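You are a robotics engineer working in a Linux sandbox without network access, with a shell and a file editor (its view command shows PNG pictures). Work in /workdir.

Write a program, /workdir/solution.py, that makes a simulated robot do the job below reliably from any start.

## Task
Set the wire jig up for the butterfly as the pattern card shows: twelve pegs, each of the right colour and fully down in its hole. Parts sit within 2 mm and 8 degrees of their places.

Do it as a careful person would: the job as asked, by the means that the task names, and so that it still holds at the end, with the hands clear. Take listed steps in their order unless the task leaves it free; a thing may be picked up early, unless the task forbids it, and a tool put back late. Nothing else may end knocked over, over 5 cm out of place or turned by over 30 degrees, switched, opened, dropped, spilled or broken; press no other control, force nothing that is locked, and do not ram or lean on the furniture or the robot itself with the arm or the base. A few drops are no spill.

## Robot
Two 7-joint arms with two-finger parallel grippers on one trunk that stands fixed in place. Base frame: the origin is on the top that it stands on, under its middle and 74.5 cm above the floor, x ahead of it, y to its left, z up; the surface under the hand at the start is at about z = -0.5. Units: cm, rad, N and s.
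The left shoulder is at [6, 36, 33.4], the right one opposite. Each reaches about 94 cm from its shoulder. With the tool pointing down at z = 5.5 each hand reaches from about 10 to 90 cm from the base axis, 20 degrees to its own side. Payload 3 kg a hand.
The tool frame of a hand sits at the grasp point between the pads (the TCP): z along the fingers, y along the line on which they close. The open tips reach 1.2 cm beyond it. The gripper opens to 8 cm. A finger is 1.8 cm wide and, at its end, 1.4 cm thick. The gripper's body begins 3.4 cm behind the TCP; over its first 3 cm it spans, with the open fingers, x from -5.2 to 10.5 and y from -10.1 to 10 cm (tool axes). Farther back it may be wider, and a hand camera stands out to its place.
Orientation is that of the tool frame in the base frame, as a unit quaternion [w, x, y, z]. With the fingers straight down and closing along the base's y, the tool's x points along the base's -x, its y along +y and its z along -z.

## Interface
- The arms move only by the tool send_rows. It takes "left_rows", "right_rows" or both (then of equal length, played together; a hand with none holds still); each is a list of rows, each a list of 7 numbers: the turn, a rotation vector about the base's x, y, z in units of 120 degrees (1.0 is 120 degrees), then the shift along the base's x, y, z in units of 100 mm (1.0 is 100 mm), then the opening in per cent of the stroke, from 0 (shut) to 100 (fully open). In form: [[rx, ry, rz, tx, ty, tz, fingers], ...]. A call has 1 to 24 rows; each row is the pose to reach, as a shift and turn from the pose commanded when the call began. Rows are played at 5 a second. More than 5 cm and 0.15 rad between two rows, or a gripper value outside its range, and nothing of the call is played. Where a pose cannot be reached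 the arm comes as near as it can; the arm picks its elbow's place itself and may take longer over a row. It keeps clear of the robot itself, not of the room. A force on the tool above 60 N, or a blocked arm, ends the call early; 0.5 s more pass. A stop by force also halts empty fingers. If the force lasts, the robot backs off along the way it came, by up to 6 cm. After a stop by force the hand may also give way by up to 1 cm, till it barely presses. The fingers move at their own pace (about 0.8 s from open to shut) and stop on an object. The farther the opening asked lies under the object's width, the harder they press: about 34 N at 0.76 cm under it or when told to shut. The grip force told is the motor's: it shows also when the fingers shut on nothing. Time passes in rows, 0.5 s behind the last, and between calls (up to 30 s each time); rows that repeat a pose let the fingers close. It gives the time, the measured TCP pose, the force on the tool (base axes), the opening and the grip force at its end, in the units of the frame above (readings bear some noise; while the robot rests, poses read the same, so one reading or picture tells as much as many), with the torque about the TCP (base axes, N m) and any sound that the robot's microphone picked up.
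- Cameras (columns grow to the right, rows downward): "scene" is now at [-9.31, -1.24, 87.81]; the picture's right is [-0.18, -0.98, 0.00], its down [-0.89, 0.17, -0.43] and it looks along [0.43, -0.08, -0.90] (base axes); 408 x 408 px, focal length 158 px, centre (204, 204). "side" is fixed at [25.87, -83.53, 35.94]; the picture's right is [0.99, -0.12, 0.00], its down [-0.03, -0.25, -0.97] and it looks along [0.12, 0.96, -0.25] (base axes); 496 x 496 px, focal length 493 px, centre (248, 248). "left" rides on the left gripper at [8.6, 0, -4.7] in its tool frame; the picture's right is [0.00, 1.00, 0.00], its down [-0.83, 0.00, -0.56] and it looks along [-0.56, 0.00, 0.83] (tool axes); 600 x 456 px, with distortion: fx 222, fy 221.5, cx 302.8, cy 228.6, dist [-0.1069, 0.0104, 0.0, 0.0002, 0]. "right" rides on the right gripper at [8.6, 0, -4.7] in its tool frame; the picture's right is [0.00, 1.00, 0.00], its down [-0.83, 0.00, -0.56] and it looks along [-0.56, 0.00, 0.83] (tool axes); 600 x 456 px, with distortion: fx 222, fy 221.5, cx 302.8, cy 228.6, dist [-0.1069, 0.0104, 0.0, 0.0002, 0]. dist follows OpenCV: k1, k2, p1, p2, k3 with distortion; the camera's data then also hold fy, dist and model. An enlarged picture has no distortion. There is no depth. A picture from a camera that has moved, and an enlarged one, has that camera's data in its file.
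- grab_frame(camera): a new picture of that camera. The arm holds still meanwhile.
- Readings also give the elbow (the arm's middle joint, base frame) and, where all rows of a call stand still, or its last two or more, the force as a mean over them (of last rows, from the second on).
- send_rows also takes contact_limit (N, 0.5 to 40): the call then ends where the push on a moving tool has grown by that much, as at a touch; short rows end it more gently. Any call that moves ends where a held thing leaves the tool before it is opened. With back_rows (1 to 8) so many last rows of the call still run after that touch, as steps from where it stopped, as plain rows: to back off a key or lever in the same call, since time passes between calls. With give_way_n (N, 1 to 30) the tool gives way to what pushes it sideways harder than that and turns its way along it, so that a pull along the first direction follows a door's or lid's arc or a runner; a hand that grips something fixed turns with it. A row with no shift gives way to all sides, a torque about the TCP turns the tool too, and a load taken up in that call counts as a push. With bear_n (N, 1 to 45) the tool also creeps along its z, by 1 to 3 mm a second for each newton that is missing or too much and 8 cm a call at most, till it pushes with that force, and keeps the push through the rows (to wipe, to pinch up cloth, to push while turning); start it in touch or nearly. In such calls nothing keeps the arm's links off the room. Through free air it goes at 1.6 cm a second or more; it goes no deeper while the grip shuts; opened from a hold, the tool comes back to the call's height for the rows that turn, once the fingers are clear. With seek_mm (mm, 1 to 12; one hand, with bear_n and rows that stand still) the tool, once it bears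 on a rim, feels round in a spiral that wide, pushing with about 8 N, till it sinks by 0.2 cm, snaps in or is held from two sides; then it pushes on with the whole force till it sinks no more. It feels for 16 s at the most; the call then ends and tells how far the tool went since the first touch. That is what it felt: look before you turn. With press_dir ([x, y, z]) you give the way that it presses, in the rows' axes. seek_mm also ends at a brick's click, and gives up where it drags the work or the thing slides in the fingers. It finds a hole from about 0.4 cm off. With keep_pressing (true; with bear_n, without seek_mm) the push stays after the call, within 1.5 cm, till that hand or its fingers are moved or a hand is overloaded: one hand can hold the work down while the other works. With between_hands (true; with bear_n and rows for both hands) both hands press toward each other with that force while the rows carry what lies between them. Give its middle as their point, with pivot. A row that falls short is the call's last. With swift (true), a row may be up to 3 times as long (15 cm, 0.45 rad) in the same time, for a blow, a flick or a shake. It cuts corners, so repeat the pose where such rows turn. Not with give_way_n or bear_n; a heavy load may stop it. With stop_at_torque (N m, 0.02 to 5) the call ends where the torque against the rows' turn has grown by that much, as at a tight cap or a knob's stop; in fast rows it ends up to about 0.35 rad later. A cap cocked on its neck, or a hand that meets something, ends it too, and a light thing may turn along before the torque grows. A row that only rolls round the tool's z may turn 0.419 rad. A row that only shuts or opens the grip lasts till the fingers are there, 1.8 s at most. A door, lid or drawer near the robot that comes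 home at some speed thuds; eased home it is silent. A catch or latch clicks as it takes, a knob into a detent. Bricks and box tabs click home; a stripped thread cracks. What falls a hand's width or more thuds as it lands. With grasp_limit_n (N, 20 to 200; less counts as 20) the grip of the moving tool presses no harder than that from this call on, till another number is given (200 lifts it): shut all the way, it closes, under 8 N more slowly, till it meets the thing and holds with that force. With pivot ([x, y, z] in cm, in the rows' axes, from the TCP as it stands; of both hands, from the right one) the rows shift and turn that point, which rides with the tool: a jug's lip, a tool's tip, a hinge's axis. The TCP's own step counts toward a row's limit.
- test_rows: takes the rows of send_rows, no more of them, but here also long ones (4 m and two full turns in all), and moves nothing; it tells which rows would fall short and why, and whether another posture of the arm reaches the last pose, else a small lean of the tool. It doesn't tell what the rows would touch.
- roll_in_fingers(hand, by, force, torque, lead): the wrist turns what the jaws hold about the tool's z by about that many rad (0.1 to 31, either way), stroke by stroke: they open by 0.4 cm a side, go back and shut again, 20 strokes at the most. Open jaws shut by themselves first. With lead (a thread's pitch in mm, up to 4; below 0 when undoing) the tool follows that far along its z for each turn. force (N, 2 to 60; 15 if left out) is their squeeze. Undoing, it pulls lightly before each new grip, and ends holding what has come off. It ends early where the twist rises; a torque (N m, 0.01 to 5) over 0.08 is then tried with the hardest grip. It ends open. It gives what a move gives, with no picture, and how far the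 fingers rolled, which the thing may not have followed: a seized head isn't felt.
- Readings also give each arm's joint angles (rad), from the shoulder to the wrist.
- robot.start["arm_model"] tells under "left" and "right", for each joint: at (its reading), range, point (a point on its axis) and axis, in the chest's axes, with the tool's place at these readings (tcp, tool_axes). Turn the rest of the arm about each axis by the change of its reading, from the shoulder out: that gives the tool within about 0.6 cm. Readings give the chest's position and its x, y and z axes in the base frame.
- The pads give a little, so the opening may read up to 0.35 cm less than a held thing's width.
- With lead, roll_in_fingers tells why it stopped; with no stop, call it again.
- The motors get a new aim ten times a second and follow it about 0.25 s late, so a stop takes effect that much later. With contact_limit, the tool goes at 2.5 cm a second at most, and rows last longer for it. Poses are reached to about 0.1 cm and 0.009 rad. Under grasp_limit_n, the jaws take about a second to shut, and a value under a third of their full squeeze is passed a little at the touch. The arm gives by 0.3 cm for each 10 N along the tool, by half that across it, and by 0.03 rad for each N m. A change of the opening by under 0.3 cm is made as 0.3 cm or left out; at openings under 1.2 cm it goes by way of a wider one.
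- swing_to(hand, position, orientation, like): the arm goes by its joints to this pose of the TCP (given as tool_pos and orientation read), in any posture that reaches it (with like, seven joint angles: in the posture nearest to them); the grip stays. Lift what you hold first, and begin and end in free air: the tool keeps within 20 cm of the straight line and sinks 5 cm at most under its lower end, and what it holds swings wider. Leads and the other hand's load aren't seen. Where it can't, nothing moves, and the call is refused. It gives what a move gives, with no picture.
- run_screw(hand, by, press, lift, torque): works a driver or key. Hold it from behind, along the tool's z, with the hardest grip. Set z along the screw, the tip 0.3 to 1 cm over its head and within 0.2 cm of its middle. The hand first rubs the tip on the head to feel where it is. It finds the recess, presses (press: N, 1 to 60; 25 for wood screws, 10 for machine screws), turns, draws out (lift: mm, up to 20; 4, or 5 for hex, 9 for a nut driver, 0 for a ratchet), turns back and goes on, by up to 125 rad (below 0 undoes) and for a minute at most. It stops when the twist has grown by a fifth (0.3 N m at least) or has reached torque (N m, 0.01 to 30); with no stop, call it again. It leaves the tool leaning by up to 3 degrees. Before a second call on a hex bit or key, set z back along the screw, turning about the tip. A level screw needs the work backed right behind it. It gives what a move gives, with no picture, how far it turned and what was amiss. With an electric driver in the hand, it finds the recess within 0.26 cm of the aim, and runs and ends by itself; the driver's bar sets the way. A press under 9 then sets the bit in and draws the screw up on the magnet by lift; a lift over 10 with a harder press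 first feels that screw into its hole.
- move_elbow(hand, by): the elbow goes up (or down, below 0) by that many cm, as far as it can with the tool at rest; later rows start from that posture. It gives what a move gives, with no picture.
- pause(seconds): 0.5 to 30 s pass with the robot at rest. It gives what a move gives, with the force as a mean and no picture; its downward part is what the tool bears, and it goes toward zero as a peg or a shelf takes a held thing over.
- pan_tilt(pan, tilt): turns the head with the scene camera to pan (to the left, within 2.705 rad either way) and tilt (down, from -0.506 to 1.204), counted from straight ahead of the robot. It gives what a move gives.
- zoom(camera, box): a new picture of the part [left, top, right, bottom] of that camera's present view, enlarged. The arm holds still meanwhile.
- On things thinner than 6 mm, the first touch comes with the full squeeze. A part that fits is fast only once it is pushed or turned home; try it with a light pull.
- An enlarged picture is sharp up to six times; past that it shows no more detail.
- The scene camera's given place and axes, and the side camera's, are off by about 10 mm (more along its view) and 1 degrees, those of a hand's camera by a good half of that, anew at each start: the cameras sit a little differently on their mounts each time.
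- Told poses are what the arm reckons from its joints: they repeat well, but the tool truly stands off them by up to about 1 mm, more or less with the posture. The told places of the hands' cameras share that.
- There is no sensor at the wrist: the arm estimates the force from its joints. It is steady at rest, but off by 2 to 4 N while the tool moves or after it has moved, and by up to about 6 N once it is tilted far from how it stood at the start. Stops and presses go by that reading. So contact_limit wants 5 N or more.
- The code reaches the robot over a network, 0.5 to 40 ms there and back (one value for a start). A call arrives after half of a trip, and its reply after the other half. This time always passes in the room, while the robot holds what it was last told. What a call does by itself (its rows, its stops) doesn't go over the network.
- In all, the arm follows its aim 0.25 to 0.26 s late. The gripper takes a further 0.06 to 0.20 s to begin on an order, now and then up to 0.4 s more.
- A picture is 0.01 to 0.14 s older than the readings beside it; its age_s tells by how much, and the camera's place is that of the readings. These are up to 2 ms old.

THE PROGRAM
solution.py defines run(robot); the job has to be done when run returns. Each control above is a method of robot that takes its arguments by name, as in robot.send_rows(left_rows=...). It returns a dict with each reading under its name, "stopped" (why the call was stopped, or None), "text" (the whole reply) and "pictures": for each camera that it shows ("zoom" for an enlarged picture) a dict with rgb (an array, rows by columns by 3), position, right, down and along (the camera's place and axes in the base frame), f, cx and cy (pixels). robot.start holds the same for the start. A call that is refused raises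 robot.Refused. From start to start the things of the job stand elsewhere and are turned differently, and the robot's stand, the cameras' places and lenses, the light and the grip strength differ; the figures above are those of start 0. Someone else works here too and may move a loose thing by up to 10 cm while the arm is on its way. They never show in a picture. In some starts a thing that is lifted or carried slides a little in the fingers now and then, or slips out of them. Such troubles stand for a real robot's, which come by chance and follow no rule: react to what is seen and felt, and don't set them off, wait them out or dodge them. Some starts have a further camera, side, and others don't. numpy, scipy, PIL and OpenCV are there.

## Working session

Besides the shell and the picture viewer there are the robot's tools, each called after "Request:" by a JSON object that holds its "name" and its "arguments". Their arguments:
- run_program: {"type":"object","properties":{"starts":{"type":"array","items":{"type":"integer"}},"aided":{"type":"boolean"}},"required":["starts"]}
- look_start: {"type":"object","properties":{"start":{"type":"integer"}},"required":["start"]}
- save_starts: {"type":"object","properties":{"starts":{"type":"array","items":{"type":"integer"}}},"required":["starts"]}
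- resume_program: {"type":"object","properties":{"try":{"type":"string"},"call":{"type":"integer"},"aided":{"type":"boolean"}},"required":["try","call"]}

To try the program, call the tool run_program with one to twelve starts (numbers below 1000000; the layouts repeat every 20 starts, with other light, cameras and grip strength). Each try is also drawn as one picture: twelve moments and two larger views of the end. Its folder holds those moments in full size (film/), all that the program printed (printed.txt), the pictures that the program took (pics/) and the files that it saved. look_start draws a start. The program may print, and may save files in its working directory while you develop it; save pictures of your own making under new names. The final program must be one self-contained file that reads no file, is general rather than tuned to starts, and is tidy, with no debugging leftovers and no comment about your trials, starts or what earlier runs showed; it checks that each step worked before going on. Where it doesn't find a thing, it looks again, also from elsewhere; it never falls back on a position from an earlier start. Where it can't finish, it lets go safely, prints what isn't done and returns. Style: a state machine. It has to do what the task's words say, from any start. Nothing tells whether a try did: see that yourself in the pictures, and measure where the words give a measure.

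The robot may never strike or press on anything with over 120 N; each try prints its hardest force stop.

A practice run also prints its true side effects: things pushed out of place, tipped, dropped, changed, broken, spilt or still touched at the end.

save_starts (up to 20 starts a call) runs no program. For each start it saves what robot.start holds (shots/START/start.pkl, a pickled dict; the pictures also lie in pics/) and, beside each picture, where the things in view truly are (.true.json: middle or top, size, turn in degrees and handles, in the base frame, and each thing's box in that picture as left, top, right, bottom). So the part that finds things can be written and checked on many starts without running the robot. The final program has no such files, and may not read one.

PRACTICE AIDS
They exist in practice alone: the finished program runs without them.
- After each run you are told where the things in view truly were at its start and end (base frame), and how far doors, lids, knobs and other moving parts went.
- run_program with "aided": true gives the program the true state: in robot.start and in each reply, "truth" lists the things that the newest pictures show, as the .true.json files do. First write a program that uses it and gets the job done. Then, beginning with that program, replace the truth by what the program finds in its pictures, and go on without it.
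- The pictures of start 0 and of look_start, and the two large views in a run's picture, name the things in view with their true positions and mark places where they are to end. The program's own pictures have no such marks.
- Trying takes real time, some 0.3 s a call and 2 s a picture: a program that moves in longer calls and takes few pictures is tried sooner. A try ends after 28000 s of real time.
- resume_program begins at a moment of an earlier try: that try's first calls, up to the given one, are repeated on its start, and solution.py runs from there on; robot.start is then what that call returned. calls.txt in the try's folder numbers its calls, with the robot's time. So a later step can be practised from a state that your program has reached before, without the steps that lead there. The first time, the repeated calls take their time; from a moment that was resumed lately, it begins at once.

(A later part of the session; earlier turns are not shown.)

Request:
{"name": "run_program", "arguments": {"starts": [0,16], "aided": true}}

```text
start 0: the program ran to its end; ended at 521 s after 656 calls; force stops 0; side effects: none; picture: runs/010_start0/film.png
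truly, at the start (base frame, cm): wire jig middle [27.4, -2.2, 1.2], turned -103.0 degrees; blue jig peg middle [22.2, 16.0, 1.9], turned -97.0 degrees; blue jig peg middle [24.6, -18.1, 2.4], turned -103.0 degrees; red jig peg middle [32.1, 13.2, 2.4], turned -103.0 degrees; red jig peg middle [23.5, -22.8, 2.4], turned -103.0 degrees; green jig peg middle [36.7, 12.1, 2.4], turned -103.0 degrees; green jig peg middle [28.2, -23.9, 2.4], turned -103.0 degrees; green jig peg middle [28.5, 19.0, 2.4], turned -103.0 degrees; green jig peg middle [20.0, -17.0, 2.4], turned -103.0 degrees; yellow jig peg middle [37.8, 16.8, 2.4], turned -103.0 degrees; yellow jig peg middle [18.9, -21.7, 2.4], turned -103.0 degrees; yellow jig peg middle [33.2, 17.9, 2.4], turned -103.0 degrees; yellow jig peg middle [29.3, -19.2, 2.4], turned -103.0 degrees; pattern card middle [56.4, -2.3, 12.7], turned -99.0 degrees; peg block middle [32.6, 15.6, 1.1], turned -103.0 degrees; peg block middle [24.1, -20.4, 1.1], turned -103.0 degrees
truly, at the end (base frame, cm): wire jig middle [27.3, -2.2, 1.2], turned -103.0 degrees; blue jig peg middle [32.6, 2.7, 2.6], turned -97.0 degrees; blue jig peg middle [29.8, -9.0, 2.6], turned -102.0 degrees; red jig peg middle [24.3, 2.6, 2.6], turned -103.0 degrees; red jig peg middle [22.5, -5.2, 2.6], turned -93.0 degrees; green jig peg middle [29.3, -2.7, 2.6], turned -103.0 degrees; green jig peg middle [25.4, -1.8, 2.6], turned -103.0 degrees; green jig peg middle [29.2, 5.6, 2.6], turned -103.0 degrees; green jig peg middle [25.5, -10.0, 2.6], turned -103.0 degrees; yellow jig peg middle [33.6, -1.7, 2.6], turned -103.0 degrees; yellow jig peg middle [32.7, -5.6, 2.6], turned -104.0 degrees; yellow jig peg middle [23.4, 7.0, 2.6], turned -104.0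 degrees; yellow jig peg middle [19.6, -8.6, 2.6], turned -103.0 degrees
233 INSERT: the jig is not where it was seen
292 INSERT: the jig is not where it was seen
320 INSERT: the jig is not where it was seen
656 All pegs are set as the card shows.

start 16: the program ran to its end; ended at 405 s after 442 calls; force stops 0; side effects: pressed on wallx+ with the arm or base; picture: runs/010_start16/film.png
truly, at the start (base frame, cm): wire jig middle [29.7, -2.7, 1.1], turned -97.0 degrees; blue jig peg middle [27.8, 13.7, 2.3], turned -97.0 degrees; blue jig peg middle [28.8, -18.8, 2.3], turned -97.0 degrees; red jig peg middle [32.6, 13.1, 2.3], turned -97.0 degrees; red jig peg middle [28.2, -23.6, 2.3], turned -97.0 degrees; green jig peg middle [37.4, 12.6, 2.3], turned -97.0 degrees; green jig peg middle [33.0, -24.2, 2.3], turned -97.0 degrees; green jig peg middle [29.7, 22.7, 0.9], turned -8.0 degrees; green jig peg middle [24.0, -18.3, 2.3], turned -97.0 degrees; yellow jig peg middle [37.9, 17.3, 2.3], turned -97.0 degrees; yellow jig peg middle [23.4, -23.0, 2.3], turned -97.0 degrees; yellow jig peg middle [33.2, 17.9, 2.3], turned -97.0 degrees; yellow jig peg middle [33.5, -19.4, 2.3], turned -97.0 degrees; pattern card middle [53.3, -10.2, 12.6], turned -100.0 degrees; peg block middle [28.5, -21.2, 1.0], turned -97.0 degrees; peg block middle [32.9, 15.5, 1.0], turned -97.0 degrees
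truly, at the end (base frame, cm): wire jig middle [29.6, -2.7, 1.1], turned -97.0 degrees; blue jig peg middle [34.3, 2.8, 2.5], turned -97.0 degrees; blue jig peg middle [28.8, -18.8, 2.3], turned -97.0 degrees; red jig peg middle [26.1, 1.7, 2.5], turned -97.0 degrees; red jig peg middle [28.2, -23.6, 2.3], turned -97.0 degrees; green jig peg middle [30.5, 5.2, 2.5], turned -97.0 degrees; green jig peg middle [32.9, -24.2, 2.3], turned -97.0 degrees; green jig peg middle [14.3, 0.4, 0.2], turned -45.0 degrees; green jig peg middle [24.0, -18.2, 2.3], turned -97.0 degrees; yellow jig peg middle [35.8, -1.4, 2.5], turned -99.0 degrees; yellow jig peg middle [23.4, -23.0, 2.3], turned -97.0 degrees; yellow jig peg middle [24.6, 5.9, 2.5], turned -97.0 degrees; yellow jig peg middle [33.5, -19.4, 2.3], turned -97.0 degrees; peg block middle [32.9, 15.5, 1.0], turned -97.0 degrees; wire jig board middle [29.7, -2.7, -0.2], turned -97.0 degrees; pattern card middle [53.3, -10.2, 12.6], turned -100.0 degrees
nded pose is now the measured one
345 HAND_OVER: stopped in row 14 (left hand): the arm was blocked (forearm on something outside); the commanded pose is now the measured one
346 RECOVER: stopped in row 2 (left hand): the arm was blocked; the commanded pose is now the measured one
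347 RECOVER: stopped in row 2 (left hand): the arm was blocked (forearm on something outside); the commanded pose is now the measured one
348 RECOVER: stopped in row 2 (left hand): the arm was blocked; the commanded pose is now the measured one
349 RECOVER: stopped in row 2 (left hand): the arm was blocked (forearm on something outside); the commanded pose is now the measured one
350 RECOVER: stopped in row 2 (left hand): the arm was blocked; the commanded pose is now the measured one
351 RECOVER: stopped in row 2 (left hand): the arm was blocked; the commanded pose is now the measured one
352 RECOVER: stopped in row 2 (left hand): the arm was blocked; the commanded pose is now the measured one
353 RECOVER: stopped in row 2 (left hand): the arm was blocked; the commanded pose is now the measured one
354 RECOVER: stopped in row 2 (left hand): the arm was blocked; the commanded pose is now the measured one
355 RECOVER: stopped in row 2 (left hand): the arm was blocked; the commanded pose is now the measured one
356 RECOVER: stopped in row 2 (left hand): the arm was blocked; the commanded pose is now the measured one
357 RECOVER: stopped in row 2 (left hand): the arm was blocked; the commanded pose is now the measured one
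393 HAND_OVER: stopped in row 14 (left hand): the arm was blocked (forearm on something outside); the commanded pose is now the measured one
394 RECOVER: stopped in row 2 (left hand): the arm was blocked; the commanded pose is now the measured one
395 RECOVER: stopped in row 2 (left hand): the arm was blocked (forearm on something outside); the commanded pose is now the measured one
396 RECOVER: stopped in row 2 (left hand): the arm was blocked; the commanded pose is now the measured one
397 RECOVER: stopped in row 2 (left hand): the arm was blocked; the commanded pose is now the measured one
398 RECOVER: stopped in row 2 (left hand): the arm was blocked; the commanded pose is now the measured one
433 HAND_OVER: stopped in row 14 (left hand): the arm was blocked (forearm on something outside); the commanded pose is now the measured one
442 Not done: blue peg in H6, red peg in G2, green peg in E5, green peg in E3, green peg in I4, yellow peg in F7, yellow peg in I1
```

```bash
cd /workdir && ls && ls runs dev src && wc -l src/* dev/* && cat src/a_head.py src/b_vision.py
```

```text
__pycache__
dev
pics
runs
shots
solution.py
src
start0
tools_crop.py
tools_list.py
v
dev:
base.py
build.sh
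e1.py
e2.py
e3.py
e4.py
hooks.py
joints.py
load.py
logger.py
loose.py
pix.pkl
sheet.py
show.py
t_cal.py
t_col.py
t_geo.py
t_p.py
t_pix.py
t_pix2.py
t_s.py
t_sheet.py
t_v.py
t_z.py
zw.pkl

runs:
003_start3
004_start0
005_start8
005_start9
007_start1
007_start5
008_start1
008_start5
009_start10
009_start13
009_start14
009_start16
009_start19
009_start27
009_start29
009_start3
009_start32
009_start8
010_start0
010_start16

src:
a_head.py
b_vision.py
c_pegs.py
d_arms.py
e_plan.py
f_job.py
      199 src/a_head.py
      286 src/b_vision.py
      139 src/c_pegs.py
      194 src/d_arms.py
       84 src/e_plan.py
      503 src/f_job.py
       41 dev/base.py
        2 dev/build.sh
       28 dev/e1.py
       40 dev/e2.py
       24 dev/e3.py
       38 dev/e4.py
       41 dev/hooks.py
        8 dev/joints.py
       37 dev/load.py
       16 dev/logger.py
       11 dev/loose.py
   489158 dev/pix.pkl
       14 dev/sheet.py
       18 dev/show.py
       64 dev/t_cal.py
       24 dev/t_col.py
       21 dev/t_geo.py
       21 dev/t_p.py
       22 dev/t_pix.py
       16 dev/t_pix2.py
       12 dev/t_s.py
        8 dev/t_sheet.py
       22 dev/t_v.py
       12 dev/t_z.py
        0 dev/zw.pkl
   491103 total
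"""Sets the wire jig up with coloured pegs as the pattern card shows.

The hand cameras are calibrated on the jig's own holes, the pattern is read from the card, and
the pegs are then set one by one. A peg that lies on its side or stands on its head is passed
to the other hand, which takes it along its axis. The steps are the states of the class Job.
Lengths are in cm, angles in rad, places in the base frame.
"""
import itertools
from collections import Counter, namedtuple
from contextlib import suppress
from enum import Enum, auto
from functools import cached_property

import cv2
import numpy as np
from scipy import ndimage
from scipy.optimize import least_squares
from scipy.spatial import cKDTree
from scipy.spatial.transform import Rotation

# The make of the parts.
COLUMNS, ROWS = "ABCDEFGHI", "1234567"
PEG_COUNT = 12
PITCH = 2.0
COUNTERSINK = 0.1
JIG_SIZE = (21.0, 17.0, 1.8)
BLOCK_SIZE = (8.4, 13.2, 1.6)
BLOCK_OFFSET = 18.5
BOARD_SIZE = (56.0, 22.0, 0.8)
CARD_PITCH = 3.0
CARD_SPAN = (-16.5, 25.5)
CARD_HEIGHT = 26.6
RADIUS = {"blue": 1.25, "red": 1.0, "green": 0.8, "yellow": 0.6}
HEAD, BEVEL, STEM, STEM_RADIUS = 2.2, 0.1, 1.1, 0.23

# The make of the robot.
SHOULDER = (6.0, 36.0, 33.4)
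ELBOW_HEIGHT, FOREARM, WRIST = 66.0, 39.3, 20.7
NEAREST, FARTHEST = 33.0, 80.0
FULL_OPENING = 8.0
FINGER_TIP, FINGER_WIDTH = 1.2, 1.8
CAMERA_PLACE = (8.6, 0.0, -4.7)
CAMERA_AXES = {"right": (0, 1, 0), "down": (-0.83, 0, -0.56), "along": (-0.56, 0, 0.83)}

# How a peg is handled.
SHARE = 0.9
MOST_LEAN = 0.3
YAWS = np.radians(np.arange(-180, 180, 10))
MOST_SETBACKS, MOST_PICKS = 30, 50

# Free places for the left hand; the right hand's are their mirror images.
PARK, GATE = (42, 33, 58), (40, 14, 33)
OVERVIEWS = ((30, 0, 32), (34, -4, 30), (40, 6, 32), (30, -16, 32), (24, -6, 30), (42, -12, 33))
CARD_VIEWS = (((40, 0, 34), -0.25), ((38, -12, 34), -0.4), ((44, 8, 34), -0.1), ((34, -6, 32), -0.45))
SEARCH_VIEWS = (((26, -4, 24), 0.5), ((26, -16, 26), 0.5), ((30, -30, 28), 0.4), ((38, -30, 28), 0),
                ((36, -16, 26), 0), ((38, -2, 26), 0))
MEETING_PLACES = ((33, 0, 15), (31, 0, 18), (35, 0, 24), (38, 0, 30), (42, 0, 34))

NODES = np.array([(i, j) for j in range(-3, 4) for i in range(-4, 5)])
WIDE_NODES = np.stack(np.meshgrid(range(-10, 11), range(-10, 11)), -1)
UP = np.array([0.0, 0.0, 1.0])
CIRCLE = np.array([(np.cos(a), np.sin(a)) for a in np.radians(np.arange(0, 360, 10))])
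SHIFTS, ANY_WAY = np.eye(6)[:3], np.eye(6)


class Setback(Exception):
    """A step did not work out."""


# ---------------------------------------------------------------------------- geometry

def length(v):
    return np.linalg.norm(v, axis=-1)


def unit(v):
    return v / np.linalg.norm(v, axis=-1, keepdims=True)


def turn(rotation_vector):
    return Rotation.from_rotvec(rotation_vector).as_matrix()


def wrap(angle):
    return (angle + np.pi) % (2 * np.pi) - np.pi


def heading(v):
    return np.arctan2(v[1], v[0])


def across(v):
    """Two unit vectors at right angles to v and to each other."""
    a = unit(np.cross(v, np.eye(3)[np.argmin(np.abs(v))]))
    return a, np.cross(unit(v), a)


def on_grid(nodes):
    return (np.abs(nodes) <= (4, 3)).all(-1)


def hole_name(node):
    return COLUMNS[node[0] + 4] + ROWS[node[1] + 3]


class Slab:
    """A level box, given by the middle of its top."""

    def __init__(self, top, yaw, size):
        self.top, self.yaw, self.size = np.array(top, float), yaw, size
        self.axes = turn(yaw * UP)

    def local(self, points):
        return (points - self.top) @ self.axes

    def outside(self, points):
        """How far the points lie outside the outline, seen from above."""
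        over = np.abs(self.local(points)[..., :2]) - np.array(self.size[:2]) / 2
        return length(np.maximum(over, 0)) + np.minimum(over.max(-1), 0)

    def distance(self, points):
        return np.maximum(self.outside(points), points[..., 2] - self.top[2])


class Jig(Slab):
    """The jig: its x runs from column A to I, its y from row 1 to 7."""

    def __init__(self, top, yaw):
        super().__init__(top, yaw, JIG_SIZE)
        self.board_z = self.top[2] - JIG_SIZE[2]
        self.table_z = self.board_z - BOARD_SIZE[2]

    def hole(self, nodes, depth=0.0):
        return self.top + PITCH * np.asarray(nodes) @ self.axes[:, :2].T - depth * UP


class Card:
    """The leaning card with its stand: x to the right, y up its face, z out of it."""

    def __init__(self, middle, axes, table_z, pattern):
        self.middle, self.axes, self.pattern = middle, axes, pattern
        self.top_z = table_z + CARD_HEIGHT

    def distance(self, points):
        x, _, z = np.moveaxis((points - self.middle) @ self.axes, -1, 0)
        return np.max([z, CARD_SPAN[0] - x, x - CARD_SPAN[1], points[..., 2] - self.top_z], 0)


class Peg:
    """A peg: the middle of its head, and its axis, which points toward the stem."""

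    def __init__(self, colour, middle, axis=-UP):
        self.colour, self.radius = colour, RADIUS[colour]
        self.middle, self.axis = np.array(middle, float), unit(np.array(axis, float))
        self.crown = self.middle - self.axis * HEAD / 2
        self.shoulder = self.middle + self.axis * HEAD / 2
        self.tip = self.shoulder + self.axis * STEM
        self.tilt = np.arccos(np.clip(-self.axis[2], -1, 1))

    def moved(self, place, axes):
        return Peg(self.colour, place + axes @ self.middle, axes @ self.axis)

    def relative_to(self, place, axes):
        return Peg(self.colour, (self.middle - place) @ axes, self.axis @ axes)

    def reversed(self):
        return Peg(self.colour, self.middle, -self.axis)

    @cached_property
    def rims(self):
        """Points round the circular edges of the head."""
        ring = CIRCLE @ across(self.axis)
        return np.vstack([self.shoulder + self.radius * ring,
                          self.crown + BEVEL * self.axis + self.radius * ring,
                          self.crown + (self.radius - BEVEL) * ring])

    def lowest(self):
        return min(self.rims[:, 2].min(), self.tip[2])

    def outline(self, eye):
        """Evenly spaced points round the head as it is seen from the eye, and their normals."""
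        sight, rays = self.middle - eye, self.rims - eye
        flat = rays @ np.transpose(across(sight)) / (rays @ sight)[:, None]
        corners = cv2.convexHull(flat.astype(np.float32), returnPoints=False).ravel()
        following = np.roll(corners, -1)
        way = np.r_[0, np.cumsum(length(flat[following] - flat[corners]))]
        share, k = np.modf(np.interp((np.arange(60) + 0.5) / 60 * way[-1], way, range(len(way))))
        a, b = rays[corners[k.astype(int)]], rays[following[k.astype(int)]]
        return eye + a + share[:, None] * (b - a), unit(np.cross(b, a))

    def distance(self, points):
        off = points - self.middle
        along = off @ self.axis
        side = length(off - along[..., None] * self.axis)
        head = np.maximum(side - self.radius, np.abs(along) - HEAD / 2)
        stem = np.maximum(side - STEM_RADIUS, np.abs(along - STEM) - HEAD / 2)
        return np.minimum(head, stem)


# ---------------------------------------------------------------------------- pictures

class View:
    """A picture and its camera. The mount (turn, shift) corrects the camera's told place."""

    def __init__(self, picture, mount, white):
        self.picture, self.white = picture, white
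        self.size = np.array(picture["rgb"].shape[1::-1])
        self.lens = np.array([[picture["f"], 0, picture["cx"] - 0.5],
                              [0, picture.get("fy", picture["f"]), picture["cy"] - 0.5],
                              [0, 0, 1]])
        self.distortion = np.array(picture.get("dist", np.zeros(5)), float)
        told = np.column_stack([picture["right"], picture["down"], picture["along"]])
        self.told_axes = Rotation.from_matrix(told).as_matrix()
        self.remount(mount)

    def remount(self, mount):
        self.axes = self.told_axes @ turn(mount[:3])
        self.place = self.picture["position"] + self.told_axes @ mount[3:]

    def project(self, points):
        local = (np.reshape(points, (-1, 3)) - self.place) @ self.axes
        x, y = (local[:, :2] / np.maximum(local[:, 2:], 0.1)).T
        k1, k2, p1, p2, k3 = self.distortion
        rr = x * x + y * y
        gain = 1 + rr * (k1 + rr * (k2 + rr * k3))
        bent = np.column_stack([x * gain + 2 * p1 * x * y + p2 * (rr + 2 * x * x),
                                y * gain + 2 * p2 * x * y + p1 * (rr + 2 * y * y)])
        pixels = bent * np.diag(self.lens)[:2] + self.lens[:2, 2]
        return np.clip(pixels, -1e4, 1e4).reshape(np.shape(points)[:-1] + (2,))

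    def straighten(self, pixels):
        """Pixels as points (x, y, 1) in the camera's axes."""
        if not len(pixels):
            return np.zeros((0, 3))
        flat = cv2.undistortPointsIter(np.array(pixels, float).reshape(-1, 1, 2), self.lens,
                                       self.distortion, None, None, (3, 30, 1e-9))
        return np.column_stack([flat.reshape(-1, 2), np.ones(len(flat))])

    def rays(self, pixels):
        return unit(self.straighten(pixels) @ self.axes.T)

    def on_level(self, pixels, z):
        rays = self.rays(pixels)
        return self.place + rays * (z - self.place[2]) / np.minimum(rays[:, 2:], -0.01)

    def pixel(self, point):
        """The width of a pixel at this point."""
        return length(point - self.place) / self.lens[0, 0]

    def shows(self, points, border=4):
        pixels = self.project(points)
        return ((pixels > border) & (pixels < self.size - 1 - border)).all(-1)

    def sample(self, image, points):
        """The image's values at a two-dimensional array of points."""
        return cv2.remap(image, self.project(points).astype(np.float32), None, cv2.INTER_LINEAR)

    @cached_property
    def smooth(self):
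        return cv2.GaussianBlur(self.picture["rgb"].astype(np.float32), (0, 0), 0.7)

    @cached_property
    def shades(self):
        """The logarithms of the balanced colours."""
        return np.log(self.smooth / self.white + 8).astype(np.float32)

    @cached_property
    def darkness(self):
        """How much darker each pixel is than what surrounds it, from 0 to 1."""
        grey = self.smooth.mean(2)
        return 1 - grey / (cv2.medianBlur(grey.astype(np.uint8), 31) + np.float32(1))

    @cached_property
    def spots(self):
        """The middles of the small dark marks."""
        weight = np.clip(self.darkness - 0.3, 0, 0.35)
        labels, count = ndimage.label(weight > 0)
        area = np.bincount(labels.ravel())
        small = [k for k in range(1, count + 1) if area[k] < 350]
        return np.reshape(ndimage.center_of_mass(weight, labels, small), (-1, 2))[:, ::-1]

    @cached_property
    def masks(self):
        """For each colour, the pixels that have it, told by the ratios of red, green and blue."""
        red, green, blue = np.moveaxis(self.shades, -1, 0)
        reddish, yellowish = red - green, green - blue
        masks = {"blue": (yellowish < 0.7 * reddish - 0.28) & (blue > red),
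                 "red": (reddish > 0.43) & (reddish > 0.5 * yellowish + 0.22) & (red > blue + 0.25),
                 "green": (reddish < 0) & (yellowish > reddish + 0.38) & (yellowish > 0),
                 "yellow": (np.abs(reddish - 0.2) < 0.2) & (yellowish > 0.6 * reddish + 0.47),
                 "wood": length(np.dstack([reddish - 0.23, yellowish - 0.33])) < 0.17}
        return {name: cv2.morphologyEx(mask.astype(np.uint8), cv2.MORPH_OPEN, np.ones((3, 3)))
                for name, mask in masks.items()}

    def patches(self, colour):
        """The middles of the sizeable patches of this colour."""
        _, _, stats, middles = cv2.connectedComponentsWithStats(self.masks[colour])
        return middles[1:][stats[1:, cv2.CC_STAT_AREA] > (0.02 * self.lens[0, 0]) ** 2]


# ---------------------------------------------------------------------------- jig and card

def warp(points, homography):
    return cv2.perspectiveTransform(np.array(points, float).reshape(-1, 1, 2), homography)[:, 0]


def grow_lattice(points, seed, neighbours):
    """The lattice round the seed, as its nodes and the indices of their points, or None."""
    first, *others = neighbours - seed
    normal = unit(np.array([-first[1], first[0]]))
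    second = next((step for step in others if abs(unit(step) @ normal) > 0.75), None)
    if second is None:
        return None
    second = second * np.sign(second @ normal)
    homography = np.vstack([np.column_stack([first, second, seed]), [0, 0, 1]])
    for reach, slack, least in ((1, 0.2, 7), (2, 0.15, 12), (4, 0.12, 20), (9, 0.1, 25),
                                (10, 0.09, 30), (10, 0.08, 30)):
        cells = warp(points, np.linalg.pinv(homography))
        nodes = np.round(cells)
        fits = (np.abs(nodes).max(1) <= reach) & (length(cells - nodes) < slack)
        if len(np.unique(nodes[fits], axis=0)) < least:
            return None
        homography, _ = cv2.findHomography(nodes[fits], points[fits],
                                           cv2.LMEDS if reach > 1 else 0)
        if homography is None:
            return None
    return nodes[fits].astype(int), np.flatnonzero(fits)


def find_lattices(points):
    """The lattices among the points, the fullest first."""
    if len(points) < 30:
        return []
    tree, uses, lattices = cKDTree(points), Counter(), []
    for k, seed in enumerate(points):
        lattice = uses[k] < 4 and grow_lattice(points, seed, points[tree.query(seed, 7)[1][1:]])
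        if lattice:
            uses.update(lattice[1])
            lattices.append(lattice)
    return sorted(lattices, key=lambda lattice: -len(lattice[0]))


def frame_grid(nodes, least):
    """The turn and the middle of the one nine by seven frame that holds most nodes, or None."""
    frames = list(itertools.product((np.eye(2, dtype=int), np.array([[0, -1], [1, 0]])),
                                    itertools.product(range(-6, 7), repeat=2)))
    counts = np.array([on_grid(nodes @ quarter - middle).sum() for quarter, middle in frames])
    runner_up, best = np.argsort(counts)[-2:]
    return frames[best] if counts[best] >= max(least, counts[runner_up] + 2) else None


def fit_jig(view, nodes, pixels, guess):
    """The jig whose holes at these nodes are seen at these pixels."""
    def misfit(x):
        holes = Jig(x[:3], x[3]).hole(nodes, COUNTERSINK)
        return (view.project(holes) - pixels).ravel()

    x = least_squares(misfit, [*guess.top, guess.yaw], loss="soft_l1", f_scale=0.3).x
    return Jig(x[:3], x[3]), np.median(np.abs(misfit(x)))


def lettering_match(view, jig):
    """How well the jig's margins show the letters and digits that they should."""
    labels = [(letter, PITCH * (i - 4), side * 7.45)
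              for i, letter in enumerate(COLUMNS) for side in (-1, 1)]
    labels += [(digit, side * 9.45, PITCH * (j - 3))
               for j, digit in enumerate(ROWS) for side in (-1, 1)]
    steps = np.arange(-17, 18) * 0.05
    patch = np.stack(np.meshgrid(steps, -steps), -1)
    scores = []
    for text, x, y in labels:
        points = jig.hole((patch + (x, y)) / PITCH)
        (width, height), _ = cv2.getTextSize(text, cv2.FONT_HERSHEY_SIMPLEX, 0.8, 2)
        glyph = cv2.putText(np.zeros((27, 27), np.uint8), text,
                            (14 - width // 2, 12 + height // 2),
                            cv2.FONT_HERSHEY_SIMPLEX, 0.8, 255, 2)
        glyph = cv2.GaussianBlur(glyph.astype(np.float32), (0, 0), 1.5)
        seen = view.sample(view.darkness, points)
        scores.append(cv2.matchTemplate(seen, glyph, cv2.TM_CCOEFF_NORMED).max())
    return np.mean(scores)


Sighting = namedtuple("Sighting", "jig view nodes pixels")


def find_jig(view, level):
    """Finds the whole jig, which lies near this height, and reads which way round it is."""
    pixels = view.spots[view.rays(view.spots)[:, 2] < -0.45]
    points = view.on_level(pixels, level)
    for nodes, indices in find_lattices(points[:, :2]):
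        frame = frame_grid(nodes, 32)
        if frame is None:
            continue
        nodes = nodes @ frame[0] - frame[1]
        nodes, indices = nodes[on_grid(nodes)], indices[on_grid(nodes)]
        design = np.column_stack([nodes, np.ones(len(nodes))])
        step, _, middle = np.linalg.lstsq(design, points[indices], rcond=None)[0]
        jig, misfit = fit_jig(view, nodes, pixels[indices], Jig(middle, heading(step)))
        if misfit > 0.6 or abs(jig.top[2] - level) > 5:
            continue
        other = Jig(jig.top, wrap(jig.yaw + np.pi))
        lead = lettering_match(view, jig) - lettering_match(view, other)
        if lead > 0.06:
            return Sighting(jig, view, nodes, pixels[indices])
        if lead < -0.06:
            return Sighting(other, view, -nodes, pixels[indices])
    return None


def follow_jig(view, jig, hidden):
    """The jig measured anew from the holes in sight, or None if it is not where it was."""
    holes = jig.hole(WIDE_NODES, COUNTERSINK)
    if not len(view.spots):
        return None
    gaps, indices = cKDTree(view.on_level(view.spots, holes[0, 0, 2])).query(holes)
    in_sight = view.shows(holes, 8) & ~hidden(holes) & (unit(view.place - holes)[..., 2] > 0.5)
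    found = in_sight & (gaps < 0.25)
    evidence = ndimage.convolve(2 * found - in_sight.astype(int), np.ones((7, 9), int))
    found &= on_grid(WIDE_NODES)
    if found.sum() < 12 or evidence[10, 10] < max(evidence[3:-3, 4:-4].max() - 1, 4):
        return None
    jig, misfit = fit_jig(view, WIDE_NODES[found], view.spots[indices[found]], jig)
    return jig if misfit < 0.6 else None


def fit_mount(sightings):
    """The camera's mount that makes all these sightings show one jig; the jig; the misfit."""
    def misfit(x):
        jig, gaps = Jig(x[6:9], x[9]), []
        for _, view, nodes, pixels in sightings:
            view.remount(x[:6])
            gaps.append((view.project(jig.hole(nodes, COUNTERSINK)) - pixels).ravel())
        return gaps

    first = sightings[0].jig
    x = least_squares(lambda x: np.concatenate(misfit(x)), [0] * 6 + [*first.top, first.yaw],
                      loss="soft_l1", f_scale=0.3, x_scale="jac").x
    return x[:6], Jig(x[6:9], x[9]), max(np.median(np.abs(gaps)) for gaps in misfit(x))


def jig_white(view, jig):
    """The colour of the jig's bare top in this picture, scaled to a mean of one."""
    between = jig.hole(NODES[None] * 0.75 + 0.37)
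    colour = np.median(view.sample(view.smooth, between)[0], 0)
    return colour / colour.mean()


def read_marks(view, middle, axes):
    """What is printed at the nodes of a lattice on the card: a colour, or None for a dot."""
    nodes = WIDE_NODES.reshape(-1, 2)
    patch = np.array(list(itertools.product(np.linspace(-0.3, 0.3, 13), repeat=2)))
    points = middle + CARD_PITCH * (nodes[:, None] + patch) @ axes[:, :2].T
    darkness = view.sample(view.darkness, points)
    core = darkness[:, length(patch) < 0.08].max(1)
    rim = darkness[:, length(patch) > 0.22].max(1)
    marks = {tuple(node): None for node in nodes[(core > 0.3) & (rim < 0.6 * core)].tolist()}
    for colour in RADIUS:
        share = view.sample(view.masks[colour], points)[:, length(patch) < 0.16].mean(1)
        marks.update({tuple(node): colour for node in nodes[share > 0.6].tolist()})
    return marks


def find_card(view, table_z):
    """Finds the card's whole grid and reads the pattern from it."""
    points = view.straighten(view.spots)[:, :2]
    for nodes, indices in find_lattices(points):
        sheet = np.column_stack([nodes * (CARD_PITCH, -CARD_PITCH), np.zeros(len(nodes))])
        _, rotation, shift = cv2.solvePnP(sheet, points[indices], np.eye(3), None)
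        axes, middle = view.axes @ turn(rotation.ravel()), view.place + view.axes @ shift.ravel()
        marks = read_marks(view, middle, axes) if axes[2, 2] < 0.9 else {}
        frame = frame_grid(np.reshape(list(marks), (-1, 2)), len(NODES) - 3)
        if frame is None:
            continue
        quarter, offset = frame
        upward = 1 if (axes[:, :2] @ quarter)[2, 1] > 0 else -1
        quarter, offset = upward * quarter, upward * np.array(offset)
        axes[:, :2] = axes[:, :2] @ quarter
        pattern = {tuple((node @ quarter - offset).tolist()): colour
                   for node, colour in marks.items() if colour}
        pattern = {node: colour for node, colour in pattern.items() if on_grid(node)}
        if len(pattern) == PEG_COUNT:
            return Card(middle + CARD_PITCH * axes[:, :2] @ offset, axes, table_z, pattern)
    return None
```

```bash
cd /workdir && cat src/c_pegs.py src/d_arms.py
```

```text
# ---------------------------------------------------------------------------- pegs and board

def edge_gaps(view, peg, coarse):
    """Points round the peg's outline, their normals, and how far out the picture has the edge.

    The coarse edge is where the peg's colour ends, the fine one where colours change most.
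    """
    points, normals = peg.outline(view.place)
    steps = np.linspace(-1, 1, 31) * (0.7 if coarse else 0.15 + 1.5 * view.pixel(peg.middle))
    samples = points[:, None] + steps[:, None] * normals[:, None]
    if coarse:
        evidence = np.cumsum(view.sample(view.masks[peg.colour], samples) - 0.4, axis=1)
    else:
        evidence = length(ndimage.gaussian_filter(view.sample(view.shades, samples), (0.7, 1.2, 0),
                                                  order=(0, 1, 0), mode="nearest"))
    best = evidence.argmax(1)
    found = (best > 0) & (best < len(steps) - 1) & (evidence.max(1) > 0.02)
    return points[found], normals[found], steps[best[found]]


def fit_peg(views, peg, freedoms, coarse_rounds=4):
    """Fits the peg to its edges. Freedoms are the shifts and turns that it may take, to scale."""
    for coarse in [True] * coarse_rounds + [False] * 3:
        system = []
        for view in views:
            points, normals, gaps = edge_gaps(view, peg, coarse)
            effects = np.hstack([normals, np.cross(points - peg.middle, normals)]) @ freedoms.T
            tolerance = (0.1 if coarse else 0.01) + view.pixel(peg.middle) / 2
            system.append(np.column_stack([effects, gaps]) / tolerance)
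        effects, gaps = np.vstack(system)[:, :-1], np.vstack(system)[:, -1]
        weights = np.ones(len(gaps))
        for _ in range(6):
            x = np.linalg.solve(effects.T * weights @ effects + np.eye(len(freedoms)),
                                effects.T * weights @ gaps)
            weights = 1 / (1 + (effects @ x - gaps) ** 2)
        shift, rotation = np.split(x @ freedoms, 2)
        peg = Peg(peg.colour, peg.middle + shift, turn(rotation) @ peg.axis)
    return peg


def agreement(view, peg, coarse=False):
    """The share of the peg's outline that the picture bears out; none without its colour."""
    points, _ = peg.outline(view.place)
    inner = peg.middle + (points - peg.middle)[:, None] * np.array([[0.3], [0.6], [0.8]])
    if view.sample(view.masks[peg.colour], inner).mean() < 0.35:
        return 0.0
    gaps = edge_gaps(view, peg, coarse)[2]
    tolerance = (0.25 if coarse else 0.04) + 0.7 * view.pixel(peg.middle)
    return np.sum(np.abs(gaps) < tolerance) / len(points)


def stem_contrast(view, peg):
    """How clearly the picture shows a rod where the peg's stem would be."""
    sight = unit(view.place - peg.tip)
    spine = peg.shoulder + np.outer(np.linspace(0.15, 0.9, 9), peg.axis)
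    sideways = np.outer(np.linspace(-0.42, 0.42, 15), unit(np.cross(peg.axis, sight)))
    shades = view.sample(view.shades, spine[:, None] + sideways)
    contrast = length(shades[:, 4:-4, None] - shades[:, None, [0, -1]]).min(2).mean(1)
    sight_lines = spine[:, None] + np.outer(np.arange(0.8, 4, 0.2), sight)
    clear = (peg.distance(sight_lines).min(1) > 0) & view.shows(spine)
    return np.percentile(contrast[clear], 30) if clear.sum() >= 4 else 0.0


def measure_peg(views, guess):
    """Fits a peg in whatever way it lies, and sees at which end its stem is."""
    def merit(fit):
        return np.mean([agreement(view, fit) for view in views])

    upright = fit_peg(views, Peg(guess.colour, guess.middle), SHIFTS)
    peg = max((fit_peg(views, Peg(guess.colour, guess.middle, axis), ANY_WAY, 7)
               for axis in (guess.axis, (1, 0, 0), (1, 1, 0), (0, 1, 0), (-1, 1, 0))), key=merit)
    dbg = merit(upright), merit(peg)
    if abs(peg.axis[2]) > 0.99 or merit(upright) > merit(peg) - 0.08:
        peg = upright
    elif abs(peg.axis[2]) < 0.07:
        peg = Peg(peg.colour, peg.middle, peg.axis * (1, 1, 0))
    raised = peg if peg.axis[2] > 0 else peg.reversed()
    seen, rival = (np.mean([stem_contrast(view, way) for view in views])
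                   for way in (raised, raised.reversed()))
    peg = raised if seen > rival + 0.4 * raised.axis[2] else raised.reversed()
    peg = fit_peg(views, peg, SHIFTS, 0)
    peg.dbg = (seen, rival, *dbg)
    return peg


def crossings(views, colour):
    """Where the lines of sight to patches of this colour from two places meet, with both lines."""
    lines = [(view.place, ray) for view in views for ray in view.rays(view.patches(colour))]
    for (a, ray_a), (b, ray_b) in itertools.combinations(lines, 2):
        if length(a - b) > 5 and ray_a @ ray_b < 0.99:
            s, t = np.linalg.lstsq(np.column_stack([ray_a, -ray_b]), b - a, rcond=None)[0]
            if min(s, t) > 12 and length(a + s * ray_a - b - t * ray_b) < 0.5:
                yield (a + s * ray_a + b + t * ray_b) / 2, [(a, ray_a), (b, ray_b)]


def find_pegs(views, possible):
    """All pegs that the views show at places that are possible."""
    pegs = []
    for colour in RADIUS:
        def votes(crossing):
            return sum(int(view.sample(view.masks[colour], crossing[0][None, None])[0, 0])
                       for view in views)

        found = []
        candidates = [crossing for crossing in crossings(views, colour) if possible(crossing[0])]
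        for point, lines in sorted(candidates, key=votes, reverse=True):
            if any(length(np.cross(peg.middle - eye, ray)) < peg.radius
                   for peg in found for eye, ray in lines):
                continue
            peg = measure_peg([view for view in views if view.shows(point, 0)], Peg(colour, point))
            if (sum(agreement(view, peg, coarse=True) > 0.6 for view in views) >= 2
                    and all(other.distance(peg.middle) > 0 for other in found)):
                found.append(peg)
        pegs += found
    return pegs


def find_board(views, jig):
    """The board under the jig and the two wooden blocks on it, found by the blocks' tops."""
    cell, top_z = 0.25, jig.board_z + BLOCK_SIZE[2]
    flat = np.stack(np.meshgrid(np.arange(-150, 151), np.arange(-80, 81), 0), -1)[:, :, 0] * cell
    outside = Slab([BLOCK_OFFSET, 0, 0], 0, BLOCK_SIZE).outside(np.abs(flat[48:-48, 54:-54]))
    template = np.select([outside < 0, outside < 1.25], [0.5, -1]).astype(np.float32)
    woodiness = [view.masks["wood"] * view.smooth[..., 0] for view in views]
    square = np.stack(np.meshgrid(np.arange(-170, 171), np.arange(-170, 171), 0), -1)[:, :, 0] * cell
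    origin = np.array([*jig.top[:2], top_z])
    plan = np.mean([view.sample(wood, origin + square) for view, wood in zip(views, woodiness)], 0)
    matches = []
    for yaw in np.radians(np.arange(0, 180, 0.5)):
        points = flat @ turn(yaw * UP).T
        turned = cv2.remap(plan, (points[..., :2] / cell + 170).astype(np.float32), None, cv2.INTER_LINEAR)
        _, score, _, (x, y) = cv2.minMaxLoc(cv2.matchTemplate(turned, template, cv2.TM_CCORR))
        matches.append((score, yaw, origin + points[y + 32, x + 96]))
    _, yaw, middle = max(matches, key=lambda match: match[0])
    board = Slab(middle - BLOCK_SIZE[2] * UP, yaw, BOARD_SIZE)
    return [board] + [Slab(middle + side * BLOCK_OFFSET * board.axes[:, 0], yaw, BLOCK_SIZE)
                      for side in (-1, 1)]


# ---------------------------------------------------------------------------- arms

class Pose:
    """A pose of the tool: pointing down, pitched about its closing line (camera up), then yawed."""

    def __init__(self, place, yaw=0.0, pitch=0.0):
        self.place, self.yaw, self.pitch = np.array(place, float), yaw, pitch
        self.axes = turn(yaw * UP) @ turn([0, pitch, 0]) * (-1, 1, -1)

    def shifted(self, shift):
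        return Pose(self.place + shift, self.yaw, self.pitch)

    def not_below(self, z):
        return self.shifted(max(z - self.place[2], 0) * UP)

    def backed(self, distance):
        return self.shifted(-distance * self.axes[:, 2])

    def carries(self, points):
        return self.place + points @ self.axes.T


def hand_points(opening):
    """Points on the fingers and on the gripper's body, in the tool's frame."""
    points = []
    for z in np.linspace(FINGER_TIP, -3.4, 11):
        thickness = np.interp(-z, (0.6, 2.1, 3.4), (1.4, 2.6, 5.0))
        points += [(x, side * (opening / 2 + y), z) for side in (-1, 1)
                   for x in np.linspace(-0.5, 0.5, 4) * FINGER_WIDTH
                   for y in np.linspace(0, thickness, 4)]
    points += [(x, y, -3.4) for x in np.linspace(-5.2, 10.5, 17) for y in np.linspace(-10, 10, 21)]
    points += itertools.product((-5.2, 10.5), (-10, 0, 10), (-8, -14))
    return np.array(points)


class Arm:
    """One arm with its gripper and camera. Both arms share the newest readings."""

    def __init__(self, robot, name, readings):
        self.robot, self.name, self.readings = robot, name, readings
        self.side = 1 if name == "left" else -1
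        self.shoulder = self.own(SHOULDER)
        self.mount, self.calibrated = np.zeros(6), False
        self.white = self.zoom_white = np.ones(3)
        self.opening = FULL_OPENING
        self.held = None
        self.parked = self.rested = False

    def own(self, place):
        """A place given for the left arm, on this arm's side."""
        return np.array(place, float) * (1, self.side, 1)

    def reading(self, what):
        return np.array(self.readings[f"{self.name}_{what}"], float)

    def call(self, control, **arguments):
        try:
            reply = getattr(self.robot, control)(**arguments)
        except self.robot.Refused as refusal:
            raise Setback(str(refusal)) from refusal
        self.readings.update(reply)
        self.rested = control == "pause" or self.rested and control not in ("send_rows", "swing_to")
        return reply

    @property
    def frame(self):
        """The tool's measured place and axes."""
        return (self.reading("tool_pos"),
                Rotation.from_quat(np.roll(self.reading("orientation"), -1)).as_matrix())

    @property
    def pose(self):
        place, axes = self.frame
        return Pose(place, heading(axes[:, 1]) - np.pi / 2, np.arctan2(axes[2, 0], -axes[2, 2]))

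    def points(self):
        """Points on the hand and on what it holds, in the tool's frame."""
        load = [self.held.rims, self.held.tip] if self.held else []
        return np.vstack([hand_points(max(self.opening, self.reading("width"))), *load])

    def easy_yaw(self, place):
        """The yaw at which the last joint is in the middle of its range."""
        return heading(place - self.shoulder) - self.side * np.pi / 4

    def twist(self, pose):
        return wrap(pose.yaw - self.easy_yaw(pose.place))

    def span(self, place):
        return length((place - self.shoulder)[..., :2])

    def reaches(self, place):
        return NEAREST < self.span(place) < FARTHEST

    def roomy(self, pose):
        """The pose, moved outward as far as needed to keep the elbow from behind the shoulder."""
        wrist = pose.backed(WRIST).place
        needed = 6 + np.sqrt(max(FOREARM ** 2 - (ELBOW_HEIGHT - wrist[2]) ** 2, 0))
        outward = unit((wrist - self.shoulder) * (1, 1, 0))
        return pose.shifted(outward * max(max(needed, NEAREST) - self.span(wrist), 0))

    def steps(self, poses, stride=4.5):
        """The way from where the tool is through these poses, in steps that fit a row."""
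        corners = np.array([[*pose.place, self.easy_yaw(pose.place) + self.twist(pose), pose.pitch]
                            for pose in (self.pose, *poses)])
        steps = []
        for a, b in zip(corners, corners[1:]):
            count = int(max(length((b - a)[:3]) / stride, length((b - a)[3:]) / 0.13)) + 1
            steps += [Pose(x[:3], *x[3:]) for x in np.linspace(a, b, count + 1)[1:]]
        return steps

    def rows(self, poses):
        place, axes = self.frame
        rows = [[*Rotation.from_matrix(pose.axes @ axes.T).as_rotvec() / np.radians(120),
                 *(pose.place - place) / 10, 100 * self.opening / FULL_OPENING] for pose in poses]
        return {f"{self.name}_rows": np.array(rows).tolist()}

    def can_go(self, *poses):
        steps = self.steps(poses)
        rows = self.rows(steps[::-(len(steps) // 24 + 1)][::-1])
        return "every row is in reach" in self.call("test_rows", **rows)["text"]

    def go(self, *poses):
        """Goes through the poses; it is a setback if the tool does not get there."""
        steps = self.steps(poses, 2.0 if self.held else 4.5)
        for first in range(0, len(steps), 22):
            part = steps[first:first + 22]
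            stopped = self.call("send_rows", **self.rows(part))["stopped"]
            place, axes = self.frame
            short = length(place - part[-1].place) > 0.8 or length(axes - part[-1].axes).max() > 0.06
            if stopped or short:
                raise Setback(stopped or f"the {self.name} hand did not get to its place")

    def settle(self, pose):
        """Takes out what is left between the tool and this pose."""
        for _ in range(3):
            if length(self.pose.place - pose.place) > 0.06:
                self.go(pose)

    def feel(self, pose, stride=0.5, force=8):
        """Goes gently toward the pose, and tells whether something stopped the tool."""
        rows = self.rows(self.steps([pose], max(stride, length(pose.place - self.pose.place) / 22)))
        return bool(self.call("send_rows", **rows, contact_limit=force)["stopped"])

    def stay(self, **options):
        rows = [[0, 0, 0, 0, 0, 0, float(100 * self.opening / FULL_OPENING)]]
        self.call("send_rows", **{f"{self.name}_rows": rows}, **options)

    def set_opening(self, opening):
        self.opening = opening
        self.stay()

    def release(self):
        self.held = None
        self.set_opening(min(self.reading("width") + 0.9, FULL_OPENING))

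    def swing(self, pose):
        """Goes by the joints, to the posture with the elbow straight above the arm's line."""
        like = [-self.side * heading(pose.place - self.shoulder), 0, 0, 2.3, 0, 0.9,
                self.side * self.twist(pose) - np.pi / 4]
        orientation = np.roll(Rotation.from_matrix(pose.axes).as_quat(), 1)
        reply = self.call("swing_to", hand=self.name, position=pose.place.tolist(),
                          orientation=orientation.tolist(), like=np.array(like).tolist())
        if reply["stopped"]:
            raise Setback(reply["stopped"])

    def unwind(self):
        """Brings the elbow back above the arm's line if it has drifted off, where there is room."""
        if np.abs(self.reading("joint angles")[[2, 4]]).max() > 0.3:
            with suppress(Setback):
                self.swing(self.pose)

    def look(self, at=None, radius=2.8):
        """A picture from the hand's camera at rest, enlarged to a sphere if one is given."""
        if not self.rested:
            self.call("pause", seconds=0.5)
        if at is None:
            picture = self.call("grab_frame", camera=self.name)["pictures"][self.name]
            return View(picture, self.mount, self.white)
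        view = self.camera()
        rim = view.project(at + radius * CIRCLE @ across(at - view.place))
        half = np.clip(np.ptp(rim, axis=0) / view.size, 1 / 6, 1).max() * view.size / 2
        middle = np.clip((rim.min(0) + rim.max(0)) / 2, half, view.size - half)
        box = np.round([*middle - half, *middle + half]).astype(int).tolist()
        picture = self.call("zoom", camera=self.name, box=box)["pictures"]["zoom"]
        return View(picture, self.mount, self.zoom_white)

    def camera(self):
        """The hand's camera where it is now, to work out what it would show."""
        place, axes = self.frame
        picture = dict(self.robot.start["pictures"][self.name], position=place + axes @ CAMERA_PLACE)
        picture.update({name: axes @ axis for name, axis in CAMERA_AXES.items()})
        return View(picture, self.mount, self.white)
```

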